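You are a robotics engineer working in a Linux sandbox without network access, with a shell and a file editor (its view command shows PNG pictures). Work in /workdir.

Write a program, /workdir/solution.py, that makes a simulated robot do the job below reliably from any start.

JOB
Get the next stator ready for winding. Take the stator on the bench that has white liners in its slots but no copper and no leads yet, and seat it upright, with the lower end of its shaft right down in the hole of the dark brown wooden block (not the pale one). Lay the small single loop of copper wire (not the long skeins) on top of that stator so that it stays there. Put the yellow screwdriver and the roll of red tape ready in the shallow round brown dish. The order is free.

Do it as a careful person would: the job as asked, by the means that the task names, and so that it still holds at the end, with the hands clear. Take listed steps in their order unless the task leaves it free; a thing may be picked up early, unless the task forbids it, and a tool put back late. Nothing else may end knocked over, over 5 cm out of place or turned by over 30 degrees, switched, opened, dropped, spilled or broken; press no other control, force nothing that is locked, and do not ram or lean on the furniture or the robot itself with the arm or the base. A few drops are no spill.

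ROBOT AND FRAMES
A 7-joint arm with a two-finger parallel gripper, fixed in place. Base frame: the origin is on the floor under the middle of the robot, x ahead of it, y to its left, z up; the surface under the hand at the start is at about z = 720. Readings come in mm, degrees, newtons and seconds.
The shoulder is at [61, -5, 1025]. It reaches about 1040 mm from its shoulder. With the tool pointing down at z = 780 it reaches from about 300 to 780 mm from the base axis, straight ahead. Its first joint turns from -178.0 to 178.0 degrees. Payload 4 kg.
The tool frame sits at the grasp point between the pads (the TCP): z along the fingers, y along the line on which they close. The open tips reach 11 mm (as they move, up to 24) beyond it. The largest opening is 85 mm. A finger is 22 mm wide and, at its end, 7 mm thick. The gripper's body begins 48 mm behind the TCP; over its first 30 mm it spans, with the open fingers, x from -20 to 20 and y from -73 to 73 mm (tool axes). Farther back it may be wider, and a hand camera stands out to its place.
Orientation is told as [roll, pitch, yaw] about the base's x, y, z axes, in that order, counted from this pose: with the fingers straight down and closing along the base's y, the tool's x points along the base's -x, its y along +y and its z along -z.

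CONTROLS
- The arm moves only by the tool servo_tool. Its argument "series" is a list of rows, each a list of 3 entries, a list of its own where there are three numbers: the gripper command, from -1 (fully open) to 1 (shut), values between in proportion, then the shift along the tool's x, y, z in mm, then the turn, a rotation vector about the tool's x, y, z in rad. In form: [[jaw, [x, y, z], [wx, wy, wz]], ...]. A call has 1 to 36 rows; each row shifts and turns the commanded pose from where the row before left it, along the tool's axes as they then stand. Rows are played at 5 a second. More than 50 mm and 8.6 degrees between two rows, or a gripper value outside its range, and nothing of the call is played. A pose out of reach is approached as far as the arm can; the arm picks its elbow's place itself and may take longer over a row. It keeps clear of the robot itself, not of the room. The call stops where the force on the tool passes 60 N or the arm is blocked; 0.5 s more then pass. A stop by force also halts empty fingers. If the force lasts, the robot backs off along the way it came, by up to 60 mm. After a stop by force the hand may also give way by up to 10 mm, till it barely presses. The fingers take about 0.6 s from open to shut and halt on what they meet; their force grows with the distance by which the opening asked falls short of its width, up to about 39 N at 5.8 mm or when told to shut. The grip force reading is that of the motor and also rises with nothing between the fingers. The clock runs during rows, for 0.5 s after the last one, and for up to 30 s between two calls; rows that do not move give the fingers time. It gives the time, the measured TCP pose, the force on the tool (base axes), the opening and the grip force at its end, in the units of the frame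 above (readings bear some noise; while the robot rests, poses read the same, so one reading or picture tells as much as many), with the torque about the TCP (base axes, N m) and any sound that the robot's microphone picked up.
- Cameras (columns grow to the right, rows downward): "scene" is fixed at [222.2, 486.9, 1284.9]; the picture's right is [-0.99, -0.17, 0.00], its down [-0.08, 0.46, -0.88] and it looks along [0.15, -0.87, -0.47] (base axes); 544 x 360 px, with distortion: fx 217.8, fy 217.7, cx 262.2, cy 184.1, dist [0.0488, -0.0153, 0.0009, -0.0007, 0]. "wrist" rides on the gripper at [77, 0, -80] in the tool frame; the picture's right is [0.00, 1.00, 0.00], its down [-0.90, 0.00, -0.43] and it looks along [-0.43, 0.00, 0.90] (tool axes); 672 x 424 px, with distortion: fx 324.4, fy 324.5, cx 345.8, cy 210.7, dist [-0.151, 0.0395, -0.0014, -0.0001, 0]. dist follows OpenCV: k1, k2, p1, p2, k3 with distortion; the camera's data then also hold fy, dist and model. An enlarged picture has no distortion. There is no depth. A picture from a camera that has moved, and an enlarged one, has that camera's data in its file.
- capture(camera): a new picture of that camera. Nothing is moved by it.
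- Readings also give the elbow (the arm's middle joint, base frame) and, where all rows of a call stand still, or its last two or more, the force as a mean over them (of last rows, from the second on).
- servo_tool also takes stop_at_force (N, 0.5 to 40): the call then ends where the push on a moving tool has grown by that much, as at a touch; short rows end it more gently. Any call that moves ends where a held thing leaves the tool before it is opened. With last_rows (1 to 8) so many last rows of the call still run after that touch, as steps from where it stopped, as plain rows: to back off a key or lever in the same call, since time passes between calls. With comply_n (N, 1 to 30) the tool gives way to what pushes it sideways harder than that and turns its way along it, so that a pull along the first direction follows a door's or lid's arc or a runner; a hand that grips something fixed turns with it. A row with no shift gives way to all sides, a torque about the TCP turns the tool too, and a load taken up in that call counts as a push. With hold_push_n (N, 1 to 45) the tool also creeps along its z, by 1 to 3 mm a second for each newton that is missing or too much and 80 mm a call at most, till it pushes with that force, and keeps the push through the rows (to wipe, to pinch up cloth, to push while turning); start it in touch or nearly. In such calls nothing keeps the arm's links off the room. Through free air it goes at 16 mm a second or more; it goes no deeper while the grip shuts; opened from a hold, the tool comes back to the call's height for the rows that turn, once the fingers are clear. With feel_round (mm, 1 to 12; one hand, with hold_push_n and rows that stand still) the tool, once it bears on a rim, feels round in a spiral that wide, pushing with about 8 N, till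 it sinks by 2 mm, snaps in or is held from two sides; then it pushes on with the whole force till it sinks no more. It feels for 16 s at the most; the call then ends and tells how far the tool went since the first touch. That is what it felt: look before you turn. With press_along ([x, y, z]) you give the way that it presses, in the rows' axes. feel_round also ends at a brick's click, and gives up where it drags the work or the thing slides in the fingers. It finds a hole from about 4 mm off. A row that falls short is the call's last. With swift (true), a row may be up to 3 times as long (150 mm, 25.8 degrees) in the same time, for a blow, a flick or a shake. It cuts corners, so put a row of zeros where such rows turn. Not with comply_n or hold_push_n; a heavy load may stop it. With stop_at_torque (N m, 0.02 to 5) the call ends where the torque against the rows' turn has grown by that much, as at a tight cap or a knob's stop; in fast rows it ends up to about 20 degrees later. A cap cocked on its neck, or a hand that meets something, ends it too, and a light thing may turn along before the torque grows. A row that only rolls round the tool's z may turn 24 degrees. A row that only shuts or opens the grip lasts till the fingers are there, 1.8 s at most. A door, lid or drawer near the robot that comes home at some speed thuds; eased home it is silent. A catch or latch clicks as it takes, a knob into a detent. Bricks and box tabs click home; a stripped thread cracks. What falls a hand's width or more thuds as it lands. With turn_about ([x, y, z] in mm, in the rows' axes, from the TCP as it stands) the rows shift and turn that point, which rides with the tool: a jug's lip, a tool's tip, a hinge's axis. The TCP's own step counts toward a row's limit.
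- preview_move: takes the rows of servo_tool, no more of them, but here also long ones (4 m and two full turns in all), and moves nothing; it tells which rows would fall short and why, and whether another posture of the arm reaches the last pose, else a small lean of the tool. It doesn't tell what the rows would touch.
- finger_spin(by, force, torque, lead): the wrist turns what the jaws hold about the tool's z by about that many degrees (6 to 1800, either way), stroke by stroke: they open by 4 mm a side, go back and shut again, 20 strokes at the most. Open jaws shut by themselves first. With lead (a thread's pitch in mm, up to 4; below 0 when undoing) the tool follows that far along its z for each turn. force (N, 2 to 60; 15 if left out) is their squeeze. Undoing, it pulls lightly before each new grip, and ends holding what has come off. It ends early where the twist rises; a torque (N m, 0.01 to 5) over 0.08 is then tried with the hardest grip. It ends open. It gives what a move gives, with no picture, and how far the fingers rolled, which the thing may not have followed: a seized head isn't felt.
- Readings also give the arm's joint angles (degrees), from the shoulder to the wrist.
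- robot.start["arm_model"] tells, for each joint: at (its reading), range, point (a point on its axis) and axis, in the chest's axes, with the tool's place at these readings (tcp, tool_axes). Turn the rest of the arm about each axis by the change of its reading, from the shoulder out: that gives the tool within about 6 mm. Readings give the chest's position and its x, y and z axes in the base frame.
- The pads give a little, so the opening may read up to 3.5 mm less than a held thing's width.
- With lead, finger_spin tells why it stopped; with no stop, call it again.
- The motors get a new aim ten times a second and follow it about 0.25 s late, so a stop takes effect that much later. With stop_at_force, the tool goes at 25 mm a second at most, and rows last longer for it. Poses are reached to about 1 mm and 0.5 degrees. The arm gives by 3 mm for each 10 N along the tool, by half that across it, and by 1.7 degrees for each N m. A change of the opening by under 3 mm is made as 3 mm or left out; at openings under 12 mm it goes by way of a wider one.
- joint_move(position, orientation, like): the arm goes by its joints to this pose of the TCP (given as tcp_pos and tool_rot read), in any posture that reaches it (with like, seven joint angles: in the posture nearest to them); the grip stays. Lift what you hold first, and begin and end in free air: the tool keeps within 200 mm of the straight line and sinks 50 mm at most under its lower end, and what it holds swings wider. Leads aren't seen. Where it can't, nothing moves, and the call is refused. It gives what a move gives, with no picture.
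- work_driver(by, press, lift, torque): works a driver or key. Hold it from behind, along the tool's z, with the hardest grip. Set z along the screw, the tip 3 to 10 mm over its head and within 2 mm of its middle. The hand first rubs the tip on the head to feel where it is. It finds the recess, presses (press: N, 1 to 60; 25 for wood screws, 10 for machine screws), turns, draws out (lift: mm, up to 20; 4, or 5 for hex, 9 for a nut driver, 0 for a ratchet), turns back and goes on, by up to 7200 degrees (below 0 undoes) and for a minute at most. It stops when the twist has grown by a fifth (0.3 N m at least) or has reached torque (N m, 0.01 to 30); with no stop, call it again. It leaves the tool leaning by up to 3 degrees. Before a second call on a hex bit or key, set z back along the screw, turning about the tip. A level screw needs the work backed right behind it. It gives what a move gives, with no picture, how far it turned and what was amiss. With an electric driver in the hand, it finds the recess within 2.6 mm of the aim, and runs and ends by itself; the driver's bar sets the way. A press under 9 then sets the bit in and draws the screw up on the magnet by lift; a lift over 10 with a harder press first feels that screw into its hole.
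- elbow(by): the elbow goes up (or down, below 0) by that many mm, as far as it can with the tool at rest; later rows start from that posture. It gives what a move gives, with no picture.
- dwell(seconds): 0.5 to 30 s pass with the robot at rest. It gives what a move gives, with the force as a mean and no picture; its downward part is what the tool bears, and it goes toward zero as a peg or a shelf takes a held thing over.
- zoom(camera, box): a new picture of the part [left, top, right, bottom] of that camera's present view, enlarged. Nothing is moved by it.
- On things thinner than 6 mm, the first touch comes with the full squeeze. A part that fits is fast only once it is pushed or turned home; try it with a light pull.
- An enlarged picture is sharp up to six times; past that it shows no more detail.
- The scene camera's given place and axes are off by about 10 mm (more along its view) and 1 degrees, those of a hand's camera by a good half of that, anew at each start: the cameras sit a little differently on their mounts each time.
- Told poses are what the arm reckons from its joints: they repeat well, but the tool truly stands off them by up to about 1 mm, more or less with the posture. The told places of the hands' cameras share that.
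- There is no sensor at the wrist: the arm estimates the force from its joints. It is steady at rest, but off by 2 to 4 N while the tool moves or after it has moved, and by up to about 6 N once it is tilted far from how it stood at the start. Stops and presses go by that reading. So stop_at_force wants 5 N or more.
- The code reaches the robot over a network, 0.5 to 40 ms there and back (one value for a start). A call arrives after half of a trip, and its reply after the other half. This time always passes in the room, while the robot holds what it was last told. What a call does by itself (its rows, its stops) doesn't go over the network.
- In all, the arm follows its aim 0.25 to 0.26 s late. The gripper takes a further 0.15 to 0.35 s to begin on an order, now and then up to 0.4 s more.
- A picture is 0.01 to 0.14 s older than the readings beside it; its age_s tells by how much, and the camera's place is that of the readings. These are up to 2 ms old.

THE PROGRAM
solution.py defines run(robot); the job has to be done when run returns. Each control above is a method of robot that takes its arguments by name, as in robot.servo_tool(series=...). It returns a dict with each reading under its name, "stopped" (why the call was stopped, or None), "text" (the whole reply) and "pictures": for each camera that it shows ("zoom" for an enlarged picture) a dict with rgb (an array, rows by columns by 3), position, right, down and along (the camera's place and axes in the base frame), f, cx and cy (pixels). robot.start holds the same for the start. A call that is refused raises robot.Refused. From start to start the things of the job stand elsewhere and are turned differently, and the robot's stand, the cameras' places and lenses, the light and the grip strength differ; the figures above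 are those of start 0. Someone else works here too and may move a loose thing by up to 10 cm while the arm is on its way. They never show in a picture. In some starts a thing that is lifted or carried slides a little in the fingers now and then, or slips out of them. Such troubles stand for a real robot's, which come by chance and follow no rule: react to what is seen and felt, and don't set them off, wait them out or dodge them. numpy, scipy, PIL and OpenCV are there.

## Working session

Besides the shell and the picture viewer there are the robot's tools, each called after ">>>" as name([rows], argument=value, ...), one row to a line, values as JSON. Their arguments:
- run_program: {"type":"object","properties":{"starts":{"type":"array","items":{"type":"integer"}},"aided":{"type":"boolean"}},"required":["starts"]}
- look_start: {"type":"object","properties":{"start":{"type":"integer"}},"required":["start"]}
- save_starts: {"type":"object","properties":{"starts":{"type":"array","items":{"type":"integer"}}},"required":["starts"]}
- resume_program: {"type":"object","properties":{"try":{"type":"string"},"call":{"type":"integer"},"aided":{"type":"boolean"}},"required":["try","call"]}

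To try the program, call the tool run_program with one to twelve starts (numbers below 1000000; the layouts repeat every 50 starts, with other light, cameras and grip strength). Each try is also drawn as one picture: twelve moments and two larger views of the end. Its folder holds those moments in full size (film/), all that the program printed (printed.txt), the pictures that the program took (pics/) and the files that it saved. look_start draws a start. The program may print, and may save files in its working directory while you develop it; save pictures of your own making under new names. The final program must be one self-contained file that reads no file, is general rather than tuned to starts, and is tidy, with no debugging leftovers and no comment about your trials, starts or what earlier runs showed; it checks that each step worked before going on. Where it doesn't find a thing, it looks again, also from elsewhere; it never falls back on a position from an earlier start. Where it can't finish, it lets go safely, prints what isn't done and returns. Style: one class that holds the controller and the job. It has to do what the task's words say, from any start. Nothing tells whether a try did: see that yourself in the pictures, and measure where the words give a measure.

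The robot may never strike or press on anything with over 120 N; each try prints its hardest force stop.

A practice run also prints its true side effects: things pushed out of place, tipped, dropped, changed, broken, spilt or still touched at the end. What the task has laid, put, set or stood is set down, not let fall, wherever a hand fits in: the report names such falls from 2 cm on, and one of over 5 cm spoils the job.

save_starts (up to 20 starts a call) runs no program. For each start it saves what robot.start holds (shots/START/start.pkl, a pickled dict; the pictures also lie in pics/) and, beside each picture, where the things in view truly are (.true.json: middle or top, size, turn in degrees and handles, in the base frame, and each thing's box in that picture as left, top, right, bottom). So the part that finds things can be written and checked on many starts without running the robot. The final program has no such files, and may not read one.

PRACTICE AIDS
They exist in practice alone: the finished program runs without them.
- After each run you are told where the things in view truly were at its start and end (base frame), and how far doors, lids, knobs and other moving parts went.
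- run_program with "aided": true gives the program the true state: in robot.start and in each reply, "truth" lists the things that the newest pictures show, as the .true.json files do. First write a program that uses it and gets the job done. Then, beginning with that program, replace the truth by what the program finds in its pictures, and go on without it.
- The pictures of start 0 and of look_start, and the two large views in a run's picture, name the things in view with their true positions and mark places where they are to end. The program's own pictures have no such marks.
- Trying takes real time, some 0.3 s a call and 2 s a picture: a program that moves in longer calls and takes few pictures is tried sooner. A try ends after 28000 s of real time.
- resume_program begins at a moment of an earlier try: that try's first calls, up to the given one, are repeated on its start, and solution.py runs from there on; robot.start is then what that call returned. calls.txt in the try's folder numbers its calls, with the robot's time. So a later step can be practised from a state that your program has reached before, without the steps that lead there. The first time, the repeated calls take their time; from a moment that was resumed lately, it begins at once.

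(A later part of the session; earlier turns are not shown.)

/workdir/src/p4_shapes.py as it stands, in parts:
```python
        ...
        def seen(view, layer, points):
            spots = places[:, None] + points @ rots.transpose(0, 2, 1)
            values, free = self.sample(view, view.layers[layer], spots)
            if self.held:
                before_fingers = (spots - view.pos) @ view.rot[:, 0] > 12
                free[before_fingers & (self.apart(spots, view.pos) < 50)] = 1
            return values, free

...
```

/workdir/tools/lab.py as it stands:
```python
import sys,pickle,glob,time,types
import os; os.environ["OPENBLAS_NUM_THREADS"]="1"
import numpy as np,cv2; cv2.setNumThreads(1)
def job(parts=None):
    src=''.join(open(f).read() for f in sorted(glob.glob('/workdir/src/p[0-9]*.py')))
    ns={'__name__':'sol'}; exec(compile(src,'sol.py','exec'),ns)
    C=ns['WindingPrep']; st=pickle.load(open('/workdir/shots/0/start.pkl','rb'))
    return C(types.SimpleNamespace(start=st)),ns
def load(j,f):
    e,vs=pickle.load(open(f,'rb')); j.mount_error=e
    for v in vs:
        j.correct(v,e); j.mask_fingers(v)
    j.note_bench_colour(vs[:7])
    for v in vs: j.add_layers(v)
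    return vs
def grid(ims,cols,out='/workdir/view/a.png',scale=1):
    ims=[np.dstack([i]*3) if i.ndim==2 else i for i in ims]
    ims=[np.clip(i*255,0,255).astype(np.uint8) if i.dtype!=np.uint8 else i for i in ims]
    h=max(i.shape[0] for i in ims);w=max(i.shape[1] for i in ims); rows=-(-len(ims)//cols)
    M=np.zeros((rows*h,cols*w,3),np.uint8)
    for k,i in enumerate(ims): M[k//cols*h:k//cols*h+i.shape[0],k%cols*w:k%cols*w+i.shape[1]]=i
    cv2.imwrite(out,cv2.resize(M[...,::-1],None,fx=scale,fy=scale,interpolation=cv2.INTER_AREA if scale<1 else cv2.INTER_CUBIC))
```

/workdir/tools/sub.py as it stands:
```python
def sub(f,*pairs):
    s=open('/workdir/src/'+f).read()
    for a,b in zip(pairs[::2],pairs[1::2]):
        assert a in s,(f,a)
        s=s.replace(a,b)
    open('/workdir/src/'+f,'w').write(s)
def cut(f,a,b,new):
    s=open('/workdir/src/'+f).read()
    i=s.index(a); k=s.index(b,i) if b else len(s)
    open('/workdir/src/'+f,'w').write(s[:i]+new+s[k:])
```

```bash
cd /workdir; cat src/p2*.py src/p3*.py src/p4*.py
```

```text
    # ------------------------------------------------------------------ the hand's camera

    def look(self):
        self.view = self.view_of(self.robot.capture(camera="wrist")["pictures"]["wrist"])
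        if self.bench_colour is not None:
            self.add_layers(self.view)
        return self.view

    def view_of(self, picture):
        """A picture with its camera and the mask of what the fingers leave free."""
        left, _, right = np.linalg.svd(np.column_stack([picture[k] for k in ("right", "down", "along")]))
        view = SimpleNamespace(
            rgb=np.asarray(picture["rgb"]), told_place=np.array(picture["position"], float),
            told_axes=left @ right, dist=np.array(picture["dist"], float),
            matrix=np.array([[picture["f"], 0, picture["cx"]],
                             [0, picture["fy"], picture["cy"]], [0, 0, 1.0]]),
            pos=self.pos, rot=self.rot, opening=self.opening)
        self.correct(view, self.mount_error)
        self.mask_fingers(view)
        return view

    @staticmethod
    def correct(view, error):
        view.place = view.told_place + view.told_axes @ error[:3]
        view.axes = view.told_axes @ Rotation.from_rotvec(error[3:], degrees=True).as_matrix()

    def mask_fingers(self, view):
        height, width = view.rgb.shape[:2]
        pixels = np.dstack(np.meshgrid(np.arange(1.5, width, 4), np.arange(1.5, height, 4)))
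        rays = self.rays(view, pixels) @ view.axes.T @ view.rot
        eye = view.rot.T @ (view.place - view.pos)
        hidden = np.zeros(pixels.shape[:2], bool)
        for face in (19.0, 12.0, 4.0, -4.0, -12.0):
            reach = (face - eye[0]) / np.minimum(rays[..., 0], -1e-6)
            back = self.tip_reach(view.opening) - eye[2] - reach * rays[..., 2]
            out = np.abs(eye[1] + reach * rays[..., 1]) - view.opening / 2
            thick = np.interp(back, [0, 10, 28, 48, 58, 100], [8, 12, 16, 19, 34, 62])
            inner = np.interp(back, [40, 75], [-1, min(-1, 8 - view.opening / 2)])
            hidden |= (back > (-2 if face < 15 else 42)) & (out > inner) & (out < thick)
        view.free = cv2.resize((~hidden).astype(np.float32), (width, height))

    def rays(self, view, pixels):
        """Unit rays through these pixels, in the camera's axes."""
        flat = cv2.undistortPointsIter(np.reshape(pixels, (-1, 1, 2)).astype(float), view.matrix,
                                       view.dist, None, None, (cv2.TERM_CRITERIA_COUNT, 20, 0))
        rays = self.unit(np.column_stack([flat[:, 0], np.ones(len(flat))]))
        return rays.reshape(np.shape(pixels)[:-1] + (3,))

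    @staticmethod
    def project(view, points):
        """Columns and rows at which these points show; far outside for those that don't."""
        local = (points - view.place).astype(np.float32) @ view.axes.astype(np.float32)
        depth = np.maximum(local[..., 2], 1.0)
        x, y = local[..., 0] / depth, local[..., 1] / depth
        k1, k2, p1, p2, k3 = view.dist.astype(np.float32)
        r2 = x * x + y * y
        outside = r2 > 2.2
        r2 = np.minimum(r2, 2.2)
        gain = 1 + r2 * (k1 + r2 * (k2 + r2 * k3))
        (fx, _, cx), (_, fy, cy) = view.matrix[:2].astype(np.float32)
        column = fx * (x * gain + 2 * p1 * x * y + p2 * (r2 + 2 * x * x)) + cx
        row = fy * (y * gain + p1 * (r2 + 2 * y * y) + 2 * p2 * x * y) + cy
        return np.where(outside, np.float32(-99), column), row

    def sample(self, view, layer, points):
        """A layer of the picture at a two-dimensional array of points, and how far each is in sight."""
        pixels = self.project(view, points)
        return [cv2.remap(image, *pixels, cv2.INTER_LINEAR) for image in (layer, view.free)]

    def calibrate(self, views):
        """Find how the camera truly sits on the hand, from features that the views share."""
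        sift, matcher, features, pairs = cv2.SIFT_create(1500, 3, 0.012), cv2.BFMatcher(), [], []
        for view in views:
            grey = cv2.cvtColor(view.rgb, cv2.COLOR_RGB2GRAY)
            free = cv2.erode((view.free > 0.5).astype(np.uint8), np.ones((25, 25), np.uint8))
            points, codes = sift.detectAndCompute(grey, free)
            if len(points) < 10:
                continue
            rays = self.rays(view, np.array([p.pt for p in points]) - 0.25)
            for other, other_rays, other_codes in features:
                good = np.array([(a.queryIdx, a.trainIdx)
                                 for a, b in matcher.knnMatch(codes, other_codes, k=2)
                                 if a.distance < 0.78 * b.distance]).reshape(-1, 2).astype(int)
                pairs.append((view, other, rays[good[:, 0]], other_rays[good[:, 1]]))
            features.append((view, rays, codes))

        def misses(error):
            for view in views:
                self.correct(view, error)
            found = []
            for view, other, rays, other_rays in pairs:
                a, b = rays @ view.axes.T, other_rays @ other.axes.T
                line = self.unit(other.place - view.place)
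                spread = np.sqrt(2 - (a @ line) ** 2 - (b @ line) ** 2)
                found.append(view.matrix[0, 0] * (np.cross(a, b) @ line) / spread)
            return np.concatenate(found)

        error = np.zeros(6)
        for limit in (20.0, 5.0, 1.5):
            keep = np.abs(misses(error)) < limit
            error = least_squares(lambda e: np.r_[misses(e)[keep], e / [12, 12, 12, 2, 2, 2]],
                                  error, loss="soft_l1", f_scale=limit / 4).x
        misses(error)
        self.mount_error = error
        for view in views:
            self.mask_fingers(view)
        return keep.sum()


    # ------------------------------------------------------------------ colours

    @staticmethod
    def log_colour(view):
        """Brightness, redness and yellowness of each pixel, on a logarithmic scale."""
        log = np.log(cv2.GaussianBlur(view.rgb.astype(np.float32), (0, 0), 0.7) + 6)
        return cv2.transform(log, np.float32([[0, 1, 0], [1, -1, 0], [0, 1, -1]]))

    def note_bench_colour(self, views):
        """All colours are judged against the bare bench, the commonest dark thing in sight."""
        points, seen = self.plan(BENCH_MIDDLE, 330, 6.0, BENCH), []
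        for view in views:
            colours, free = self.sample(view, self.log_colour(view), points)
            seen.append(colours[free > 0.99])
        seen = np.concatenate(seen)
        low, high = np.percentile(seen[:, 0], [15, 45])
        self.bench_colour = np.median(seen[(seen[:, 0] >= low) & (seen[:, 0] <= high)], axis=0)

    def add_layers(self, view):
        """Soft masks, from 0 to 1, of the materials that the job's things are made of."""
        def ramp(values, none, full):
            return np.clip((values - none) / (full - none), 0, 1)

        light, red, yellow = cv2.split(self.log_colour(view) - self.bench_colour)
        pale = light - 2.5 * red
        ground = cv2.morphologyEx(pale, cv2.MORPH_OPEN, np.ones((11, 11), np.uint8))
        liner = (ramp(pale - ground, 0.28, 0.75) * ramp(ground, 0.6, 0.1)
                 * ramp(red, 0.12, 0.02) * ramp(red, -0.4, -0.25))
        view.layers = {
            "light": light,
            "red": red,
            "pale": pale,
            "tape": ramp(red, 0.35, 0.55) * ramp(yellow, 0.3, 0.15) * ramp(light, -1.1, -0.8),
            "amber": ramp(yellow, 0.5, 0.85),
            "black": ramp(light, 0.4, 0.0) * ramp(yellow, 0.4, 0.15) * ramp(red, 0.15, 0.03),
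            "copper": ramp(red, 0.14, 0.3) * ramp(light, 0.5, 0.0) * ramp(yellow, 0.7, 0.5)
            * ramp(yellow, -0.02, 0.08),
            "wood": ramp(light, 0.0, 0.2) * ramp(light, 1.1, 0.85) * ramp(red, -0.06, 0.04),
            "ruddy": ramp(red - yellow, -0.14, -0.05),
            "blue": ramp(red, -0.35, -0.55) * ramp(yellow, -0.15, -0.3),
            "dark": ramp(light, -0.6, -1.0),
            "brown": ramp(red, 0.05, 0.15) * ramp(red, 0.6, 0.45) * ramp(red - yellow, 0.0, 0.08),
            "speckle": ramp(cv2.GaussianBlur(liner, (0, 0), 4), 0.0, 0.2),
        }

    @staticmethod
    def plan(middle, reach, pitch, height):
        """A level square grid of points."""
        steps = np.arange(-reach, reach + pitch / 2, pitch)
        x, y = np.meshgrid(middle[0] + steps, middle[1] + steps)
        return np.dstack([x, y, np.full_like(x, height)])

    # ------------------------------------------------------------------ the things' shapes

    @staticmethod
    def egg(length, width, z, taper=0.0, count=48):
        """An oval outline from its half sizes, narrower towards +x by taper."""
        t = (np.arange(count) + 0.5) * 2 * np.pi / count
        return np.column_stack([length * np.cos(t), np.sin(t) * (width - taper * np.cos(t)),
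                                np.full(count, z)])

    @classmethod
    def rings(cls, radii, z, count=48):
        """Circles about the z axis, ordered by bearing."""
        return np.stack([cls.egg(r, r, z, 0, count) for r in radii], 1).reshape(-1, 3)

    @classmethod
    def square(cls, half):
        circle = cls.rings([1.0], 0)
        return half * circle / np.abs(circle).max(1, keepdims=True)

    @staticmethod
    def strip(start, end, sides, z=0.0, count=8):
        return np.array([[x, y, z] for x in np.linspace(start, end, count) for y in sides], float)

    @classmethod
    def liners(cls, margin, z):
        """The outlines of a stator's two rings of slot liners."""
        found = []
        for slot in range(28):
            middle, length, width = ((50.5, 6.5, 4.0), (35.4, 6.6, 3.3))[slot % 2]
            outline = cls.egg(length + margin, width + margin, z, -0.45 * (width + margin), 6)
            found.append((outline + [middle, 0, 0]) @ cls.turned("z", slot * 360 / 28))
        return np.concatenate(found)

    @classmethod
    def make_shapes(cls):
        """Each thing's look and size, in its own frame.

        rest: the frame's height over the bench. turns: the bearings worth telling apart.
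        patches: (layer, whether it shows there, points).
        edges: (layer, a clear contrast or None for any, points on its high side and on its low one).
        enough: the agreement of its edges at which it counts as seen.
        sight: the share of its edges that has to be in sight to agree fully.
        tilt, spin: how far a fit may turn it about its x and y axes, and about its z axis.
        outline: its lowest, outermost points.
        bulk: the cylinders that the hand keeps clear of, as x and z of the top, and radius.
        """
        rings, strip, square = cls.rings, cls.strip, cls.square

        def shape(rest, patches, edges=(), **details):
            plain = dict(enough=0.33, sight=0, turns=(0,), tilt=(0, 0), spin=0, outline=None, bulk=())
            return SimpleNamespace(rest=rest, patches=patches, edges=edges, **{**plain, **details})

        def sectors(layer, points, count=4):
            return [(layer, True, part) for part in np.array_split(points, count)]

        def loop(length, width, taper):
            def line(margin):
                return cls.egg(length + margin, width + margin, 0, taper)
            return shape(
                4, sectors("copper", line(0)) + [("copper", False, line(m)) for m in (-10, 11)],
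                [("copper", 0.6, line(2), line(6.5)), ("copper", 0.6, line(-2), line(-6.5))],
                enough=0.38, turns=range(0, 360, 15), tilt=(12, 12), spin=20,
                outline=line(5)[::6] - 4 * UP, bulk=[(0, 4, 38)])

        stator_edges = [("pale", 0.7, cls.liners(0, 0), cls.liners(2.2, -1)),
                        ("light", 0.8, rings([5.7], SHAFT_TOP, 24), rings([3.3], SHAFT_TOP, 24))]
        return {
            "tape": shape(
                19, sectors("tape", rings([23, 27], 0, 24))
                + [("tape", False, rings([5, 12], 0, 12)), ("tape", False, rings([46], -8))],
                [("tape", 0.6, rings([21.5], 0, 32), rings([17.5], 0, 32)),
                 ("tape", 0.6, rings([29], 0, 16), rings([33], 0, 16))],
                enough=0.45, tilt=(20, 20), outline=rings([31], -19, 12), bulk=[(0, 0, 31)]),
            "screwdriver": shape(
                10, [("amber", True, strip(-56, -49, [-4, 0, 4], 4, 4)),
                     ("black", True, strip(-42, -22, [-5, 0, 5], 4)),
                     ("amber", True, strip(-13, 22, [-5, 0, 5], 4)),
                     ("amber", False, strip(-82, -68, [-4, 0, 4], 0, 4)),
                     ("amber", False, strip(-60, 80, [-17, 17], 0, 16))],
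                [("amber", 0.6, strip(-14, 16, [-7, 7]), strip(-14, 16, [-12, 12])),
                 ("amber", 0.6, strip(40, 80, [-2, 2]), strip(40, 80, [-7, 7])),
                 ("black", 0.6, strip(-42, -22, [-8, 8]), strip(-42, -22, [-13, 13])),
                 ("amber", 0.6, strip(-50, -16, [-6, -2, 2, 6], 9, 2),
                  strip(-45, -21, [-6, -2, 2, 6], 9, 2))],
                turns=range(0, 360, 8), tilt=(0, 20), spin=12, outline=strip(-62, 132, [0], -10, 12),
                bulk=[(x, 10, 14) for x in range(-50, 130, 20)]),
            "loop": loop(36.5, 20.5, 6.8),
            "squeezed loop": loop(40, 14.5, 2.5),
            "block": shape(
                45, [("wood", True, np.r_[square(22), square(48)]), ("ruddy", True, square(35)),
                     ("dark", True, rings([2, 5], 0, 8))],
                [("light", 0.8, rings([11.5], 0), rings([7.5], 0)),
                 ("light", 0.4, square(53), square(57))],
                enough=0.47, turns=range(0, 90, 10), spin=12, bulk=[(0, 0, 78)]),
            "dish": shape(
                40, sectors("brown", rings([75, 85, 95], -4), 2)
                + [("brown", False, rings([110, 116], -6)), ("brown", True, rings([40, 55, 65], -28))],
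                [("red", 0.12, rings([98], 0, 72), rings([104], 0, 72))],
                enough=0.42, bulk=[(0, 0, 101)]),
            "stator": shape(
                38, sectors("speckle", rings([35, 43, 50], 0)) + [("copper", False, rings([25, 35], 0))],
                stator_edges, tilt=(28, 28), spin=14, bulk=[(0, 20, 62), (0, SHAFT_TOP, 25)]),
            "gripped stator": shape(
                38, [("black", True, rings([3], SHAFT_TOP, 8))],
                stator_edges + [("pale", None, rings([59.6], -2, 112), rings([62], -2, 112))],
                sight=0.6, spin=14, outline=np.r_[rings([61], -19, 12), [SHAFT_END * UP]]),
            "wound stator": shape(
                45, sectors("speckle", rings([20, 30, 40], -3), 3)
                + [("copper", True, rings([26, 32], 3)), ("black", True, rings([6, 14], 0)),
                   ("copper", False, rings([6, 14], 0)), ("copper", False, rings([52, 58], -5)),
                   ("speckle", False, rings([58, 64], -5)), ("black", False, rings([62, 70], -20)),
                   ("ruddy", False, rings([58, 64], -25))],
                bulk=[(0, 0, 52), (0, 85, 58)]),
            "spool": shape(
                92, sectors("blue", rings([22, 40, 56], 0)) + [("blue", False, rings([68], 0))],
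                bulk=[(0, 0, 61)]),
        }

    # ------------------------------------------------------------------ finding things

    def search(self, name, views, middle, reach, rise=0.0):
        """The likeliest level poses of a thing within reach of middle, from plan views."""
        shape, pitch, plans = self.shapes[name], 2.5, {}
        height = BENCH + shape.rest + rise
        half = int(max(np.linalg.norm(p, axis=1).max() for _, _, p in shape.patches) / pitch) + 2
        inner = np.s_[half:-half, half:-half]
        for layer, _, points in shape.patches:
            if (layer, points[0, 2]) not in plans:
                grid = self.plan(middle, reach + half * pitch, pitch, height + points[0, 2])
                samples = (self.sample(view, view.layers[layer], grid) for view in views)
                seen = sum(np.dstack([values * free, free]) for values, free in samples)
                plans[layer, points[0, 2]] = seen / np.maximum(seen[..., 1:], 1)
        scores = np.ones((len(shape.turns),) + grid[inner].shape[:2], np.float32)
        for score, angle in zip(scores, shape.turns):
            for layer, shows, points in shape.patches:
                kernel = np.zeros((2 * half + 1, 2 * half + 1), np.float32)
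                cells = np.rint(points @ self.turned("z", -angle) / pitch).astype(int) + half
                np.add.at(kernel, (cells[:, 1], cells[:, 0]), 1 / len(points))
                total, free = cv2.split(cv2.filter2D(plans[layer, points[0, 2]], -1, kernel)[inner])
                share = np.maximum(total, 0) / (free + 0.15)
                score *= share if shows else 1 - share
        best, found = scores.max(axis=0), []
        while len(found) < 3 and best.max() ** (1 / len(shape.patches)) > 0.35:
            row, column = np.unravel_index(best.argmax(), best.shape)
            place = np.r_[grid[inner][row, column, :2], height]
            found.append(SimpleNamespace(
                place=place, rot=self.turned("z", shape.turns[scores[:, row, column].argmax()]),
                patches=best.max() ** (1 / len(shape.patches))))
            best[self.apart(grid[inner], place) < 25] = 0
        return found

    def agreement(self, shape, views, places, rots, gap=9.0):
        """For many poses: how well the patches match, and the edges, read across at most gap."""
        def seen(view, layer, points):
            spots = places[:, None] + points @ rots.transpose(0, 2, 1)
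            values, free = self.sample(view, view.layers[layer], spots)
            if self.held:
                before_fingers = (spots - view.pos) @ view.rot[:, 0] > 12
                free[before_fingers & (self.apart(spots, view.pos) < 50)] = 1
            return values, free

        def tally(values, free):
            return np.array([(values * free).sum(1), free.sum(1) + 0.15 * free.shape[1] / len(views)])

        patches, edges = 1.0, 0.0
        for layer, shows, points in shape.patches:
            total, weight = sum(tally(*seen(view, layer, points)) for view in views)
            patches = patches * (total / weight if shows else 1 - total / weight)
        for layer, clear, high_side, low_side in shape.edges:
            across = low_side - high_side
            inward = across * np.maximum(0, 1 - gap / np.linalg.norm(across, axis=1))[:, None] / 2
            for view in views:
                high, high_free = seen(view, layer, high_side + inward)
                low, low_free = seen(view, layer, low_side - inward)
                contrast = (high - low) / clear if clear else np.abs(high - low)
                edges = edges + tally(np.tanh(contrast), high_free * low_free)
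        least = shape.sight * sum(len(edge[2]) for edge in shape.edges)
        return patches ** (1 / len(shape.patches)), edges[0] / np.maximum(edges[1], least)

    def fit(self, name, views, guess, limits, tries, about=None, doubt=0.0):
        """Improve a pose by a random search that narrows step by step.

        The limits are those of three shifts along and three turns about the axes of the pose
        about (its own, if there is none), and of a spin about its own z axis. Doubt is the
        cost of each millimetre, or two degrees, that the pose is changed by.
        """
        about, limits, elite = about or guess, np.array(limits, float), np.zeros((1, 7))
        for stage in range(16):
            count = tries if stage < 4 else 200
            sizes = 0.74 ** stage * self.random.choice([0.1, 0.7], size=(count, 7))
            noise = self.random.normal(size=(count, 7)) * sizes * limits
            steps = np.r_[elite, elite[self.random.integers(len(elite), size=count)] + noise]
            steps = np.clip(steps, -limits, limits)
            turns = Rotation.from_rotvec(steps[:, 3:6] @ about.rot.T, degrees=True).as_matrix()
            places = about.place + steps[:, :3] @ about.rot.T + turns @ (guess.place - about.place)
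            rots = turns @ guess.rot @ self.turned("z", steps[:, 6:])
            gap = np.interp(stage, [4, 12], [6.0, 2.4])
            patches, edges = self.agreement(self.shapes[name], views, places, rots, gap)
            change = np.linalg.norm(steps * [1, 1, 1, 0.5, 0.5, 0.5, 0], axis=1)
            order = np.argsort(doubt * change - edges - 0.3 * patches)
            elite = steps[order[:max(3, 24 - 3 * stage)]]
        places, rots = places[order[:1]], rots[order[:1]]
        (patches,), (edges,) = self.agreement(self.shapes[name], views, places, rots)
        return SimpleNamespace(place=places[0], rot=rots[0], patches=patches, edges=edges)

    def find(self, name, views, middle, reach, rise=0.0):
        """The pose of a thing that lies within reach of middle, so high over the bench, or None."""
        shape = self.shapes[name]
        free = rise > 0 or name == "stator"
        limits = np.r_[12, 12, free * np.r_[5, shape.tilt, 0], shape.spin]
        found = [self.fit(name, views, guess, limits, 3000 if name == "stator" else 400)
                 for guess in self.search(name, views, middle, reach, rise)]
        found = [self.fit(name, views, thing, limits / 4, 300) for thing in found]
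        enough = shape.enough * (1.0 if len(views) == 1 else 0.76)
        found = [thing for thing in found if thing.edges > enough and thing.patches > 0.42]
        return max(found, key=lambda thing: thing.edges + thing.patches, default=None)
```

```bash
cd /workdir; cat src/p5*.py
```

```text
    # ------------------------------------------------------------------ looking for things

    def look_over_bench(self):
        views = []
        for x, y, distance, heading, slant in SURVEY:
            self.travel(*self.viewpoint(np.array([x, y, BENCH]), distance, heading, slant))
            views.append(self.look())
        return views

    def survey(self):
        """Look over the bench, calibrate the camera and note where everything lies."""
        views = [self.view_of(self.robot.start["pictures"]["wrist"])]
        self.ready_hand()
        side = np.sign(self.reply["joint angles"][6])
        self.travel(*self.viewpoint(np.array([600.0, -60.0, BENCH]), 420, side * 120, 25))
        views += [self.look()] + self.look_over_bench()
        self.calibrate(views)
        self.note_bench_colour(views)
        for view in views:
            self.add_layers(view)
        for name in ("dish", "block", *HOMES):
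            self.note(name, views, BENCH_MIDDLE, BENCH_REACH)
        for name in ("spool", "wound stator"):
            for thing in self.search(name, views, BENCH_MIDDLE, BENCH_REACH):
                if thing.patches > 0.5 and self.gaps(np.array([[*thing.place[:2], BENCH]]))[0] > 20:
                    self.things[name] = thing
                    break

    def note(self, name, views, middle, reach):
        """Look for a thing in these views, on the bench or where it belongs, and remember it."""
        found = [self.find(name, views, middle, reach)]
        home, rise = HOMES.get(name, (None, 0))
        if home in self.things and self.apart(self.things[home].place, middle) < reach + 60:
            found.append(self.find(name, views, self.things[home].place, 70, rise))
        found = [thing for thing in found if thing]
        if found:
            self.things[name] = max(found, key=lambda thing: thing.edges + thing.patches)
        return bool(found)

    def overlook(self, target, distance):
        """Take a picture of a place from wherever is handiest."""
        poses = [(abs(slant - 10) * 0.4, self.viewpoint(target, distance, heading, slant))
                 for heading in range(0, 360, 20) for slant in (25, 10, -5, -20)]
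        self.travel(*min(poses, key=lambda p: p[0] + self.awkwardness(*p[1]))[1])
        return self.look()

    def locate(self, name):
        """Find a thing afresh, with an empty hand: where it last was, then all over the bench."""
        self.ready_hand()
        if name in self.things:
            last = self.things[name].place
            for distance in (270, 400):
                if self.note(name, [self.overlook(last, distance)], last, distance * 0.55):
                    return self.things[name]
        views = self.look_over_bench()
        for some in [views] + [[view] for view in views]:
            if self.note(name, some, BENCH_MIDDLE, BENCH_REACH):
                last = self.things[name].place
                if self.note(name, [self.overlook(last, 270)], last, 130):
                    return self.things[name]
        self.things.pop(name, None)
        raise RuntimeError(f"the {name} is not to be found")

    def hover(self, name, plan):
        """Go to where plan(thing) says and look, till the thing is seen to stay put.

        The plan gives the pose to look from, and the pose to go on to, which is returned.
        """
        for _ in range(5):
            last = self.things[name]
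            self.travel(*plan(last)[0])
            self.check_hold(self.look())
            if self.note(name, [self.view], last.place, 130):
                if self.apart(self.things[name].place, last.place) < 12:
                    return plan(self.things[name])[1]
            elif self.held:
                self.find_while_carrying(name)
            else:
                self.locate(name)
        raise RuntimeError(f"the {name} was not seen to lie still")

    def find_while_carrying(self, name):
        """Look for a thing from higher up and to either side, without tilting what is held."""
        last, pos = self.things[name].place, self.pos
        for side in (0, 90, -90):
            self.travel(pos + 80 * UP + side * self.rot[:, 1], self.rot)
            if self.note(name, [self.look()], last, 150):
                return
        raise RuntimeError(f"the {name} is not to be seen")

    # ------------------------------------------------------------------ holding things

    def take(self, name, shape=None):
        """Note that the hand now holds this thing, how, and where it came from."""
        thing = self.things.pop(name)
        self.held = SimpleNamespace(
            name=name, shape=shape or name, place=self.rot.T @ (thing.place - self.pos),
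            rot=self.rot.T @ thing.rot, width=self.opening, source=(self.pos, self.rot), gone=False)
        self.held.place[1] = 0

    def in_hand(self):
        """Where the held thing is, in the base frame."""
        return SimpleNamespace(place=self.pos + self.rot @ self.held.place,
                               rot=self.rot @ self.held.rot)

    def tool_for(self, place, rot):
        """The tool's pose that brings the held thing to this pose."""
        tool = rot @ self.held.rot.T
        return place - tool @ self.held.place, tool

    def still_held(self):
        return not self.held.gone and self.opening > self.held.width - 6

    def check_hold(self, view=None):
        """Make sure that a held thing is still in the hand; with a view, see how it now sits."""
        if self.held and not self.still_held():
            raise RuntimeError(f"the {self.held.name} has slipped out of the fingers")
        if self.held and view:
            held, tool = self.held, SimpleNamespace(place=self.pos + 8 * self.rot[:, 2], rot=self.rot)
            limits = np.array([16, 1.5, 16, 2, 35, 2, self.shapes[held.shape].spin])
            found = [self.fit(held.shape, [view], self.in_hand(), limits, 2500, tool, 0.006) for _ in range(3)]
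            seen = max(found, key=lambda thing: thing.edges)
            if seen.edges < 0.22:
                raise RuntimeError(f"the {held.name} is not seen where it was held")
            held.place, held.rot = self.rot.T @ (seen.place - self.pos), self.rot.T @ seen.rot

    def release(self, wider, back):
        """Open the fingers a little and draw them back from the thing, which stays where it is."""
        self.grip(self.held.width + wider)
        self.things[self.held.name] = self.in_hand()
        self.held = None
        self.go(self.pos + back, step=15)

    def recover(self):
        """After trouble: put back what is still held, and get the hand clear."""
        if self.held:
            self.read(self.robot.dwell(seconds=1))
            if self.still_held():
                pos, rot = self.held.source
                try:
                    self.travel(pos + 40 * UP, rot, step=25)
                except RuntimeError:
                    pos, rot = np.r_[self.pos[:2], pos[2]], self.rot
                self.move(pos, rot, step=4, touch=6)
            self.grip(self.held.width + 20)
            thing = self.things[self.held.name] = self.in_hand()
            thing.place[2] = BENCH + self.shapes[self.held.name].rest
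            self.held = None
        elif self.opening < 70:
            self.grip(self.opening + 15)
        self.move(self.pos - 50 * self.rot[:, 2] + 20 * UP, step=15)

    def hover_to_pinch(self, name, headings, along, height, width, upright=2):
        """Hover over a flat thing and give the pose for a grip from above.

        The fingertips come to stand along the thing's x axis and so high over the bench.
        upright is the cost of each degree that the tool leans.
        """
        def poses(thing, heading, lean):
            rot = self.pointing(self.bearing(thing.rot[:, 0]) + heading, lean)
            tips = thing.place + along * thing.rot[:, 0]
            tips[2] += height - self.shapes[name].rest + 11 * abs(rot[2, 0])
            pos = tips - self.tip_reach(width) * rot[:, 2]
            return (pos - 65 * rot[:, 2], rot), (pos, rot)

        def plan(thing):
            options = [(abs(lean) * upright, poses(thing, heading, lean))
                       for heading in headings for lean in range(-28, 29, 4)]
            return min(options, key=lambda o: o[0] + self.awkwardness(*o[1][1], but=name))[1]

        self.ready_hand()
        return self.hover(name, plan)

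    def close_in(self, name, pose, opening, width, shape=None):
        """Bring the fingers round a rigid thing and grip it."""
        self.grip(opening)
        self.go(pose[0] - 40 * pose[1][:, 2], pose[1], step=15)
        if self.move(*pose, step=5, touch=9) and np.linalg.norm(self.pos - pose[0]) > 4:
            raise RuntimeError(f"the fingers met something at the {name}")
        self.grip(0)
        if abs(self.opening - width) > 6:
            raise RuntimeError(f"the fingers missed the {name}")
        self.take(name, shape)

    def lower(self, pos, rot, clear, past):
        """Lower the held thing from clear above a pose till it touches, or is past the pose.

        Gives how far above the pose it has stopped.
        """
        self.go(pos + clear * UP, rot, step=10)
        self.check_hold()
        self.move(pos - past * UP, rot, step=3, touch=6)
        if self.pos[2] > pos[2] + 5:
            self.check_hold()
        return self.pos[2] - pos[2]

    # ------------------------------------------------------------------ the job's steps

    def lay_in_dish(self, offsets, pitch, wider):
        """Lift the held thing and set it down in the dish, where there is the most room.

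        It lies at one of the offsets from the middle, along and across its x axis, which
        is tilted up by pitch.
        """
        name = self.held.name
        height = BENCH + self.shapes[name].rest + HOMES[name][1]

        def plan(dish):
            poses = [self.tool_for(np.r_[dish.place[:2], height] + self.turned("z", bearing) @ [*offset, 0],
                                   self.turned("z", bearing) @ self.turned("y", -pitch))
                     for bearing in range(0, 360, 15) for offset in offsets]
            pos, rot = min(poses, key=lambda pose: self.awkwardness(*pose, but="dish"))
            return (pos + 70 * UP, rot), (pos, rot)

        self.go(self.pos + 30 * UP, step=10)
        for _ in range(3):
            if self.lower(*self.hover("dish", plan), clear=25, past=2) < 12:
                return self.release(wider, 60 * UP)
        raise RuntimeError(f"the {name} doesn't go down into the dish")

    def put_tape_in_dish(self):
        pos, rot = self.hover_to_pinch("tape", range(0, 360, 15), along=0, height=6, width=61)
        self.things["tape"].rot = self.turned("z", self.bearing(rot[:, 0]))
        self.close_in("tape", (pos, rot), opening=85, width=61)
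        self.lay_in_dish([(48, 0), (-48, 0)], pitch=0, wider=10)

    def put_screwdriver_in_dish(self):
        pose = self.hover_to_pinch("screwdriver", (0, 180), along=0, height=4, width=19)
        self.close_in("screwdriver", pose, opening=44, width=19)
        self.lay_in_dish([(-12, 18), (-12, -18)], pitch=8, wider=14)

    def plan_stator_grip(self, stator):
        """Take the shaft from the side and above, which keeps the heavy load near the shoulder.

        The hand needs room on the way out, too, where it could catch another stator's leads.
        """
        def cost(rot):
            points = self.hand_points(pos, rot)
            way_out = np.concatenate([points - back * self.level(self.bearing(pos)) for back in (0, 25, 50)])
            stretch = self.stretch(pos, rot)
            return (0.2 * stretch + 4 * max(0, stretch - 680)
                    + 6 * max(0, 8 - self.gaps(way_out, "stator").min()))

        axis = stator.rot[:, 2]
        pos, lean = stator.place + 47 * axis, self.swing(UP, axis).as_matrix()
        rot = min((lean @ self.pointing(heading, 60) for heading in range(0, 360, 3)), key=cost)
        return (pos - 60 * rot[:, 2] + 35 * UP, rot), (pos, rot)

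    def draw_stator_out(self):
        """Far out the arm can't bear the whole stator, so it rises as it is drawn in.

        The disc is steered between its neighbours; it may pass between the spool's flanges.
        """
        def room(points):
            return np.minimum(self.gaps(points, but="spool"), self.gaps(points) + 20).min()

        start = self.pos[2]
        for count in range(16):
            disc = self.in_hand().place
            if np.hypot(*disc[:2]) < 780 and self.gaps(disc[None])[0] > 85:
                break
            ways = {turn: self.level(self.bearing(-disc) + turn) for turn in range(-75, 76, 3)}
            turn = max(ways, key=lambda t: min(room(disc + np.outer([20, 40, 60], ways[t])), 90) - abs(t) / 8)
            self.move(self.pos + 20 * ways[turn] + (2 if count else 5) * UP, step=7)
            self.check_hold()
        self.held.source = np.r_[self.pos[:2], start], self.rot
        self.go(np.r_[self.pos[:2], start + 35], step=10)

    def plan_seating(self, block):
        """The pose with the shaft down in the hole, and one beside it from which the hole shows."""
        place = block.place - (HOLE_DEPTH + SHAFT_END) * UP
        rot = self.in_hand().rot
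        upright = self.swing(rot[:, 2], UP).as_matrix() @ rot
        options = []
        for turn in range(0, 360, 10):
            pos, tool = self.tool_for(place, self.turned("z", turn) @ upright)
            for side in (-125, 125):
                aside = pos + (HOLE_DEPTH + 22) * UP + self.turned("z", self.bearing(tool[:, 2])) @ [-80, side, 0]
                cost = (self.awkwardness(pos, tool, "block") + self.awkwardness(aside, tool, "block")
                        + max(0, 360 - self.stretch(pos, tool)) + 0.3 * self.apart(aside, BENCH_MIDDLE))
                options.append((cost, (aside, tool), (pos, tool)))
        return min(options, key=lambda option: option[0])[1:]

    def seat_stator(self):
        if "block" not in self.things:
            self.locate("block")
        self.locate("stator")
        self.grip(50)
        pose = self.hover("stator", self.plan_stator_grip)
        self.close_in("stator", pose, opening=38, width=15, shape="gripped stator")
        self.draw_stator_out()
        for _ in range(4):
            pos, rot = self.hover("block", self.plan_seating)
            self.go(pos + (HOLE_DEPTH + 15) * UP, rot, step=25)
            self.check_hold(self.look())
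            rot = self.in_hand().rot
            pose = self.tool_for(self.things["block"].place - (HOLE_DEPTH + SHAFT_END) * UP,
                                 self.swing(rot[:, 2], UP).as_matrix() @ rot)
            if abs(self.lower(*pose, clear=HOLE_DEPTH + 6, past=9)) < 5:
                return self.release(30, 40 * UP - 50 * self.rot[:, 2])
            self.go(pose[0] + (HOLE_DEPTH + 22) * UP, step=10)
        raise RuntimeError("the shaft doesn't go into the hole")

    def squeeze_loop(self):
        """Close on the thin loop in short stages, with the fingertips sliding on the bench."""
        pos, rot = self.hover_to_pinch("loop", (0, 180), along=-4, height=1, width=70, upright=17)
        self.grip(70)
        self.go(pos - 10 * rot[:, 2], rot, step=15)
        for _ in range(3):
            self.move(pos - 6 * UP, step=2, touch=5)
            if self.pos[2] < pos[2] + 2:
                break
        rows, last = [], self.opening
        for opening in (63, 56, 49, 42, 35):
            self.jaw = 1 - opening / 42.5
            rise = self.tip_reach(opening) - self.tip_reach(last)
            rows += [[self.jaw, [0, 0, 0], [0, 0, 0]], [self.jaw, [0, 0, -0.7 * rise], [0, 0, 0]]]
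            last = opening
        self.read(self.robot.servo_tool(series=rows))
        self.take("loop", "squeezed loop")
        self.go(self.pos + 20 * UP, step=5)
        self.go(self.pos + 50 * UP, step=15)
        self.check_hold(self.look())
        if self.in_hand().rot[2, 2] < np.cos(np.radians(14)):
            raise RuntimeError("the loop hangs askew in the fingers")

    def lay_loop(self):
        """Squeeze the loop from outside, so that it stays level, and lower it over the shaft."""
        def plan(stator):
            place = stator.place + (BEARING_TOP + 5) * UP
            rot = self.in_hand().rot
            pos, tool = min((self.tool_for(place, self.turned("z", turn) @ rot) for turn in range(0, 360, 15)),
                            key=lambda pose: self.awkwardness(*pose, but="stator"))
            return (pos + (SHAFT_TOP + 15) * UP - 38 * tool[:, 0], tool), (pos, tool)

        if not self.in_place("stator"):
            raise RuntimeError("the loop has to wait for the stator")
        self.squeeze_loop()
        pos, rot = self.hover("stator", plan)
        self.go(pos + SHAFT_TOP * UP, rot, step=15)
        if self.lower(pos, rot, clear=SHAFT_TOP - BEARING_TOP + 5, past=0) > 8:
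            self.go(self.pos + 70 * UP, step=10)
            raise RuntimeError("the loop doesn't go down over the shaft")
        self.release(28, 75 * UP)

    # ------------------------------------------------------------------ the whole job

    def in_place(self, name):
        """Whether a thing, as last seen, is where it belongs."""
        thing, home = self.things.get(name), self.things.get(HOMES[name][0])
        if thing is None or home is None:
            return False
        if name == "stator":
            end = thing.place + SHAFT_END * thing.rot[:, 2]
            return (thing.rot[2, 2] > np.cos(np.radians(6)) and self.apart(end, home.place) < 130
                    and abs(end[2] - home.place[2] + HOLE_DEPTH) < 8)
        if name == "loop":
            return self.apart(thing.place, home.place) < 35 and thing.place[2] > home.place[2] - 5
        return self.apart(thing.place, home.place) < 65

    def loop_lies_on(self, stator):
        """Whether the last picture shows copper all round the stator's shaft."""
        points = stator.place + self.rings(np.arange(19, 52, 1.5), 5, 60)
        copper, free = self.sample(self.view, self.view.layers["copper"], points.reshape(6, -1, 3))
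        return np.sum((copper * free).mean(axis=1) > 0.035) >= 4

    def confirm(self, name):
        """Look whether a thing is where it belongs; where it isn't, find it."""
        if name == "stator":
            self.locate(name)
        else:
            home = self.locate(HOMES[name][0])
            if name == "loop" and self.loop_lies_on(home):
                self.things[name] = SimpleNamespace(place=home.place, rot=home.rot)
            elif not self.note(name, [self.view], home.place, 100):
                self.locate(name)
        return self.in_place(name)

    def see_to(self, name, step, look_first):
        """Carry out a step till it is seen to have worked."""
        for attempt in range(5):
            try:
                if (look_first or attempt) and self.confirm(name):
                    return True
                step()
                if self.confirm(name):
                    return True
            except (RuntimeError, self.robot.Refused) as trouble:
                print(f"With the {name}: {trouble}.")
                self.recover()
        return False

    def work(self):
        """Do the four steps, then look at each result once more and mend what has changed."""
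        steps = {"tape": self.put_tape_in_dish, "screwdriver": self.put_screwdriver_in_dish,
                 "stator": self.seat_stator, "loop": self.lay_loop}
        done = dict.fromkeys(steps, False)
        try:
            self.survey()
            for name, step in steps.items():
                unseen = name not in self.things or HOMES[name][0] not in self.things
                done[name] = self.see_to(name, step, look_first=unseen)
            for name, step in steps.items():
                done[name] = self.see_to(name, step, look_first=True)
        except (RuntimeError, self.robot.Refused) as trouble:
            print(f"The work was broken off: {trouble}.")
            self.grip(85)
        undone = [name for name in steps if not done[name]]
        print("Not in place: " + ", ".join(undone) + "." if undone else "The job is done.")


def run(robot):
    WindingPrep(robot).work()
```

```bash
cd /workdir; cat src/dev.py; cat tools/build.sh; cat tools/fp.py; cat tools/diag.py; cat /tmp/h2.py; ls runs | tail -30
```

```text
# ---- development wrapper
import pickle, sys, time, traceback
np.set_printoptions(precision=1, suppress=True, linewidth=200)
TN={'tape':'insulating tape','screwdriver':'taped screwdriver','loop':'small copper coil','block':'dark varnishing stand','dish':'ceiling fan cover','stator':'lined stator'}
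LOG=open('log.txt','w'); say=print
def print(*a):
    say(*a,file=LOG,flush=True)
    if isinstance(a[0],str) and a[0].split()[0] in('With','Not','The'): say(*a)
class Spy:
    def __init__(s, robot): s.r=robot; s.n=0; s.start=robot.start; s.Refused=robot.Refused; s.T={}; s.note(robot.start)
    def note(s,r):
        for t in r.get('truth') or []:
            o=s.T.get(t['name']); s.T[t['name']]=t
            if t['name']=='stator lead':
                c=np.array(t['centre']); d=min(np.linalg.norm(c-p-[0,y,0]) for p in np.array([[827,-63,825],[831,-36,810],[837,-31,808]]) for y in (0,50,100))
                if d>2.5 and not getattr(s,'_lead',0): s._lead=1; print('LEAD moved',c,'False')
            elif o and 'centre' in t and np.linalg.norm(np.subtract(o['centre'],t['centre']))>3: print('      truth',t['name'],t['centre'],t.get('yaw'),t.get('tilt'))
    def __getattr__(s,k):
        if k[0]=='_': raise AttributeError(k)
        def f(**a):
            r=getattr(s.r,k)(**a); s.n+=1
            if k=='capture': s.note(r)
            else:
                print('  #%d %s t=%.0f'%(s.n,k[:5],r['time_s']),np.array(r['tcp_pos']),np.array(r['tool_rot']).round(),'op',r['opening'],'F',np.array(r['ft_force']),'q',np.array(r['joint angles']).round().astype(int),r['stopped'] or '', *[l for l in r['text'].split('\n') if 'ound' in l or 'heard' in l])
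            return r
        return f
class Dev(WindingPrep):
    saved=[]
    def look(s):
        v=super().look(); k=SimpleNamespace(**{a:b for a,b in vars(v).items() if a not in('free','layers')}); k.truth=dict(s.robot.T); k.label=sys._getframe(1).f_code.co_name; k.held=s.held and SimpleNamespace(**vars(s.held)); s.saved.append(k)
        print('  #%d LOOK %d'%(s.robot.n,len(s.saved)-1),k.label); return v
    def view_of(s,p):
        v=super().view_of(p)
        if not s.saved: k=SimpleNamespace(**{a:b for a,b in vars(v).items() if a!='free'}); k.truth=dict(s.robot.T); k.label='start'; k.held=None; s.saved.append(k)
        return v
    def note(s,name,views,m,r):
        ok=super().note(name,views,m,r); t=s.things.get(name)
        print('NOTE',name,ok and (t.place,'yaw %.0f tilt %.1f p%.2f e%.2f'%(s.bearing(t.rot[:,0]),np.degrees(np.arccos(min(1,t.rot[2,2]))),t.patches,t.edges))); return ok
    def fit(s,*a,**k):
        s.last_fit=super().fit(*a,**k); return s.last_fit
    def check_hold(s,view=None):
        if s.held and view: p,r=s.held.place,s.held.rot
        try: super().check_hold(view)
        finally:
            if s.held and view: print('HOLD',s.held.name,s.held.place,'moved',s.held.place-p,'turned',np.degrees(Rotation.from_matrix(s.held.rot@r.T).as_rotvec()),'e%.2f p%.2f'%(s.last_fit.edges,s.last_fit.patches))
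    def lower(s,*a,**k):
        d=super().lower(*a,**k); print('LOWER %.1f'%d); return d
    def loop_lies_on(s,st):
        c,f=s.sample(s.view,s.view.layers['copper'],(st.place+s.rings(np.arange(19,52,1.5),5,60)).reshape(6,-1,3)); s.dev_copper=(c*f).mean(1); return super().loop_lies_on(st)
    def confirm(s,name):
        ok=super().confirm(name); print('CONFIRM',name,ok,getattr(s,'dev_copper',np.zeros(0))*100 if name=='loop' else ''); return ok
    def survey(s):
        super().survey(); print('CAL',s.mount_error,s.bench_colour*10,[(n,s.things[n].place,round(float(s.things[n].patches),2)) for n in ('spool','wound stator') if n in s.things])
def run(robot):
    j=Dev(Spy(robot))
    try: j.work()
    except Exception: traceback.print_exc(file=sys.stdout)
    finally: pickle.dump((j.mount_error,j.saved),open('views.pkl','wb'))
#!/bin/sh
cd /workdir
cat src/p[0-9]*.py > solution.py
[ "$1" = dev ] && cat src/dev.py >> solution.py
python3 -c "import ast;ast.parse(open('solution.py').read())" && wc -l solution.py
# false positives: every candidate of every finder, in survey views and single views
import sys; sys.path.insert(0,'/workdir/tools')
from diag import *
M=ns['BENCH_MIDDLE']; names=sys.argv[2].split(','); P={}
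def cands(n,V,m,r,rise=0):
    sh=j.shapes[n]; free=rise>0 or n=='stator'; lim=np.r_[12,12,free*np.r_[5,sh.tilt,0],sh.spin]
    F=[j.fit(n,V,g,lim,3000 if n=='stator' else 400) for g in j.search(n,V,m,r,rise)]
    return [j.fit(n,V,f,lim/4,300) for f in F]
for r in sorted(glob.glob('/workdir/runs/'+sys.argv[1]+'*')):
    vs=load(j,r+'/views.pkl'); T={}
    for v in vs[:7]: T.update(v.truth)
    for n in names:
        if TN[n] not in T: continue
        c=true_pose(n,S(truth=T)).place
        for tag,V in [('all',vs[:7])]+[(str(k),[vs[k]]) for k in map(int,sys.argv[3:])]:
            F=cands(n,V,M,500); good=[f for f in F if j.apart(f.place,c)<15]
            bad=[f for f in F if j.apart(f.place,c)>=15 and f.patches>0.35 and f.edges>0.2]
            if tag=='all': P.setdefault(n,[]).append(max([(f.edges,f.patches) for f in good],default=(0,0)))
            if bad or (tag=='all' and not good): print(r[-11:],n,tag,'good',['p%.2f e%.2f'%(f.patches,f.edges) for f in good][:1],'bad',[(f.place[:2].round(),'p%.2f e%.2f'%(f.patches,f.edges)) for f in bad])
    for n in ('spool','wound stator'):
        if 'stator' in names: print('   ',n,[(g.place[:2].round(),round(float(g.patches),2)) for g in j.search(n,vs[:7],M,500)][:2])
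for n,a in P.items(): print(n,len(a),'e',np.percentile(np.array(a)[:,0],[0,5,25,50]),'p',np.percentile(np.array(a)[:,1],[0,5,25,50]))
import sys,re; sys.path.insert(0,'/workdir/tools')
from lab import *
np.set_printoptions(precision=2,suppress=True,linewidth=170)
j,ns=job(); S=types.SimpleNamespace
TN={'tape':'insulating tape','screwdriver':'taped screwdriver','loop':'small copper coil','block':'dark varnishing stand','dish':'ceiling fan cover','stator':'lined stator'}
def cases(pattern,names):
    for r in sorted(glob.glob('/workdir/runs/'+pattern+'*')):
        pairs=[]; k=None; started=False
        for l in open(r+'/log.txt'):
            if l.startswith('CAL'): started=True
            m=re.search(r'LOOK (\d+)',l)
            if m: k=int(m[1])
            if l.startswith('NOTE') and started and l.split()[1] in names: pairs.append((k,l.split()[1]))
        if not pairs: continue
        vs=load(j,r+'/views.pkl')
        for k,n in pairs:
            v=vs[k]
            if TN[n] in v.truth: yield r.split('/')[-1],k,n,v
def true_pose(n,v):
    t=v.truth[TN[n]]; c=np.array(t['centre'],float); R=j.turned('z',t.get('yaw') or 0)
    if n=='stator':
        if t['tilt']>5:
            b=np.array(v.truth['stator bearing']['centre']); return S(place=c+[-3.4,6,-17],rot=j.swing(np.array([0,0,1.]),j.unit([0.18,-0.27,0.95])).as_matrix())
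        return S(place=c-[0,0,17.5],rot=np.eye(3))
    off={'tape':[0,0,10],'screwdriver':[-34,0,0 if c[2]<740 else -7],'loop':[0,0,1],'block':[0,0,23],'dish':[0,0,20]}[n]
    return S(place=c+R@off,rot=R)
def shares(n,v,f):
    out=[]
    for layer,shows,p in j.shapes[n].patches:
        a=np.concatenate(j.sample(v,v.layers[layer],(f.place+p@f.rot.T)[None])).T; s=(a[:,0]*a[:,1]).sum()/(a[:,1].sum()+.15*len(a)); out.append('%s%s%.2f'%(layer[:3],'+' if shows else '-',s if shows else 1-s))
    return ' '.join(out)
if __name__=='__main__':
    P={}
    for r,k,n,v in cases(sys.argv[1],sys.argv[2].split(',')):
        g=true_pose(n,v); sh=j.shapes[n]; j.held=None
        lim=np.r_[5,5,5*(n not in('dish','block')),np.array(sh.tilt)*0.7,0,max(sh.spin,180*(n=='loop'))]
        f=j.fit(n,[v],g,lim,2000); P.setdefault(n,[]).append((f.patches,f.edges))
        if f.patches<float(sys.argv[3]) or f.edges<float(sys.argv[4]): print(r[1:],k,v.label[:5],v.held and v.held.name,n,'p%.2f e%.2f'%(f.patches,f.edges),shares(n,v,f))
    for n,a in P.items(): print(n,len(a),'p',np.percentile(np.array(a)[:,0],[0,5,25,50]),'e',np.percentile(np.array(a)[:,1],[0,5,25,50]))
import sys; sys.path.insert(0,'tools')
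from lab import *
from scipy.spatial.transform import Rotation as R
np.set_printoptions(precision=1,suppress=True,linewidth=170)
j,ns=job(); ims=[]
TN={'tape':'insulating tape','screwdriver':'taped screwdriver','loop':'small copper coil','stator':'lined stator'}
fit=j.fit; F=[]
def f(*a,**k): F.append(fit(*a,**k)); return F[-1]
j.fit=f
name=sys.argv[1]
for r in sorted(glob.glob('runs/'+sys.argv[2]+'*')):
    vs=load(j,r+'/views.pkl'); j.held=None
    for k,v in enumerate(vs):
        if not v.held: j.held=None; continue
        if v.held.name!=name: continue
        if not j.held: j.held=types.SimpleNamespace(**vars(v.held)); j.held.shape={'stator':'gripped stator'}.get(name,j.held.shape)
        if v.label=='find_while_carrying': continue
        out='%s %d'%(r[5:],k); t=v.truth[TN[name]]; t0=time.time(); F.clear(); p0,r0=j.held.place,j.held.rot
        j.pos,j.rot,j.opening=v.pos,v.rot,v.opening
        try: j.check_hold(v)
        except RuntimeError: pass
        h=F[-1]; off={'stator':[0,0,18.7],'tape':[0,0,-9.5],'screwdriver':[34.5,0,0],'loop':[0,0,0]}[name]
        d=np.degrees(R.from_matrix(j.held.rot@r0.T).as_rotvec())
        out+=' | %s tilt %.1f/%s'%(h.place+h.rot@off-t['centre'],np.degrees(np.arccos(h.rot[2,2])),t.get('tilt'))+' e'+' '.join('%.2f'%x.edges for x in F)+' p%.2f moved %s %s'%(h.patches,j.held.place-p0,d)
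        print(out,'%.1fs'%((time.time()-t0)))
016_start16
016_start17
016_start18
016_start19
016_start20
016_start21
016_start22
016_start23
016_start24
016_start25
017_start23
018_start18
019_start15
019_start18
019_start23
019_start26
019_start27
019_start38
020_start26
020_start28
020_start29
020_start30
020_start31
020_start32
020_start33
020_start34
020_start35
020_start36
020_start37
020_start39
```

```bash
cd /workdir; python3 - <<'E'
import sys; sys.path.insert(0,'/workdir/tools')
from sub import *
sub('p5_job.py','if seen.edges < 0.22:','if seen.edges < 0.16:')
E
tools/build.sh dev; cat tools/lab.py; (time python3 tools/diag.py '020_start3[0-4]' stator 0.5 0.42) 2>&1 | tail -30
```

```text
1061 solution.py
import sys,pickle,glob,time,types
import os; os.environ["OPENBLAS_NUM_THREADS"]="1"
import numpy as np,cv2; cv2.setNumThreads(1)
def job(parts=None):
    src=''.join(open(f).read() for f in sorted(glob.glob('/workdir/src/p[0-9]*.py')))
    ns={'__name__':'sol'}; exec(compile(src,'sol.py','exec'),ns)
    C=ns['WindingPrep']; st=pickle.load(open('/workdir/shots/0/start.pkl','rb'))
    return C(types.SimpleNamespace(start=st)),ns
def load(j,f):
    e,vs=pickle.load(open(f,'rb')); j.mount_error=e
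    for v in vs:
        j.correct(v,e); j.mask_fingers(v)
    j.note_bench_colour(vs[:7])
    for v in vs: j.add_layers(v)
    return vs
def grid(ims,cols,out='/workdir/view/a.png',scale=1):
    ims=[np.dstack([i]*3) if i.ndim==2 else i for i in ims]
    ims=[np.clip(i*255,0,255).astype(np.uint8) if i.dtype!=np.uint8 else i for i in ims]
    h=max(i.shape[0] for i in ims);w=max(i.shape[1] for i in ims); rows=-(-len(ims)//cols)
    M=np.zeros((rows*h,cols*w,3),np.uint8)
    for k,i in enumerate(ims): M[k//cols*h:k//cols*h+i.shape[0],k%cols*w:k%cols*w+i.shape[1]]=i
    cv2.imwrite(out,cv2.resize(M[...,::-1],None,fx=scale,fy=scale,interpolation=cv2.INTER_AREA if scale<1 else cv2.INTER_CUBIC))
20_start31 26 overl None stator p0.61 e0.17 spe+0.60 spe+0.26 spe+0.73 spe+0.72 cop-1.00
20_start31 27 overl None stator p0.65 e0.21 spe+0.57 spe+0.29 spe+0.83 spe+0.85 cop-1.00
20_start31 32 look_ None stator p0.65 e0.32 spe+0.59 spe+0.40 spe+0.74 spe+0.66 cop-1.00
20_start31 32 look_ None stator p0.65 e0.32 spe+0.59 spe+0.40 spe+0.74 spe+0.66 cop-1.00
20_start31 32 look_ None stator p0.65 e0.32 spe+0.59 spe+0.40 spe+0.74 spe+0.66 cop-1.00
20_start31 32 look_ None stator p0.65 e0.30 spe+0.59 spe+0.40 spe+0.73 spe+0.67 cop-1.00
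20_start31 32 look_ None stator p0.65 e0.26 spe+0.59 spe+0.39 spe+0.76 spe+0.65 cop-1.00
20_start31 32 look_ None stator p0.65 e0.26 spe+0.59 spe+0.39 spe+0.76 spe+0.65 cop-1.00
20_start31 33 overl None stator p0.64 e0.21 spe+0.61 spe+0.43 spe+0.73 spe+0.57 cop-1.00
20_start31 34 overl None stator p0.61 e0.19 spe+0.63 spe+0.32 spe+0.66 spe+0.63 cop-1.00
20_start31 35 overl None stator p0.48 e0.14 spe+0.33 spe+0.15 spe+0.73 spe+0.73 cop-1.00
20_start31 40 look_ None stator p0.72 e0.33 spe+0.67 spe+0.55 spe+0.78 spe+0.70 cop-1.00
20_start31 41 overl None stator p0.68 e0.20 spe+0.63 spe+0.48 spe+0.74 spe+0.66 cop-1.00
stator 55 p [0.48 0.61 0.71 0.79] e [0.14 0.2  0.43 0.55]

real	0m22.853s
user	0m20.796s
sys	0m1.494s
```

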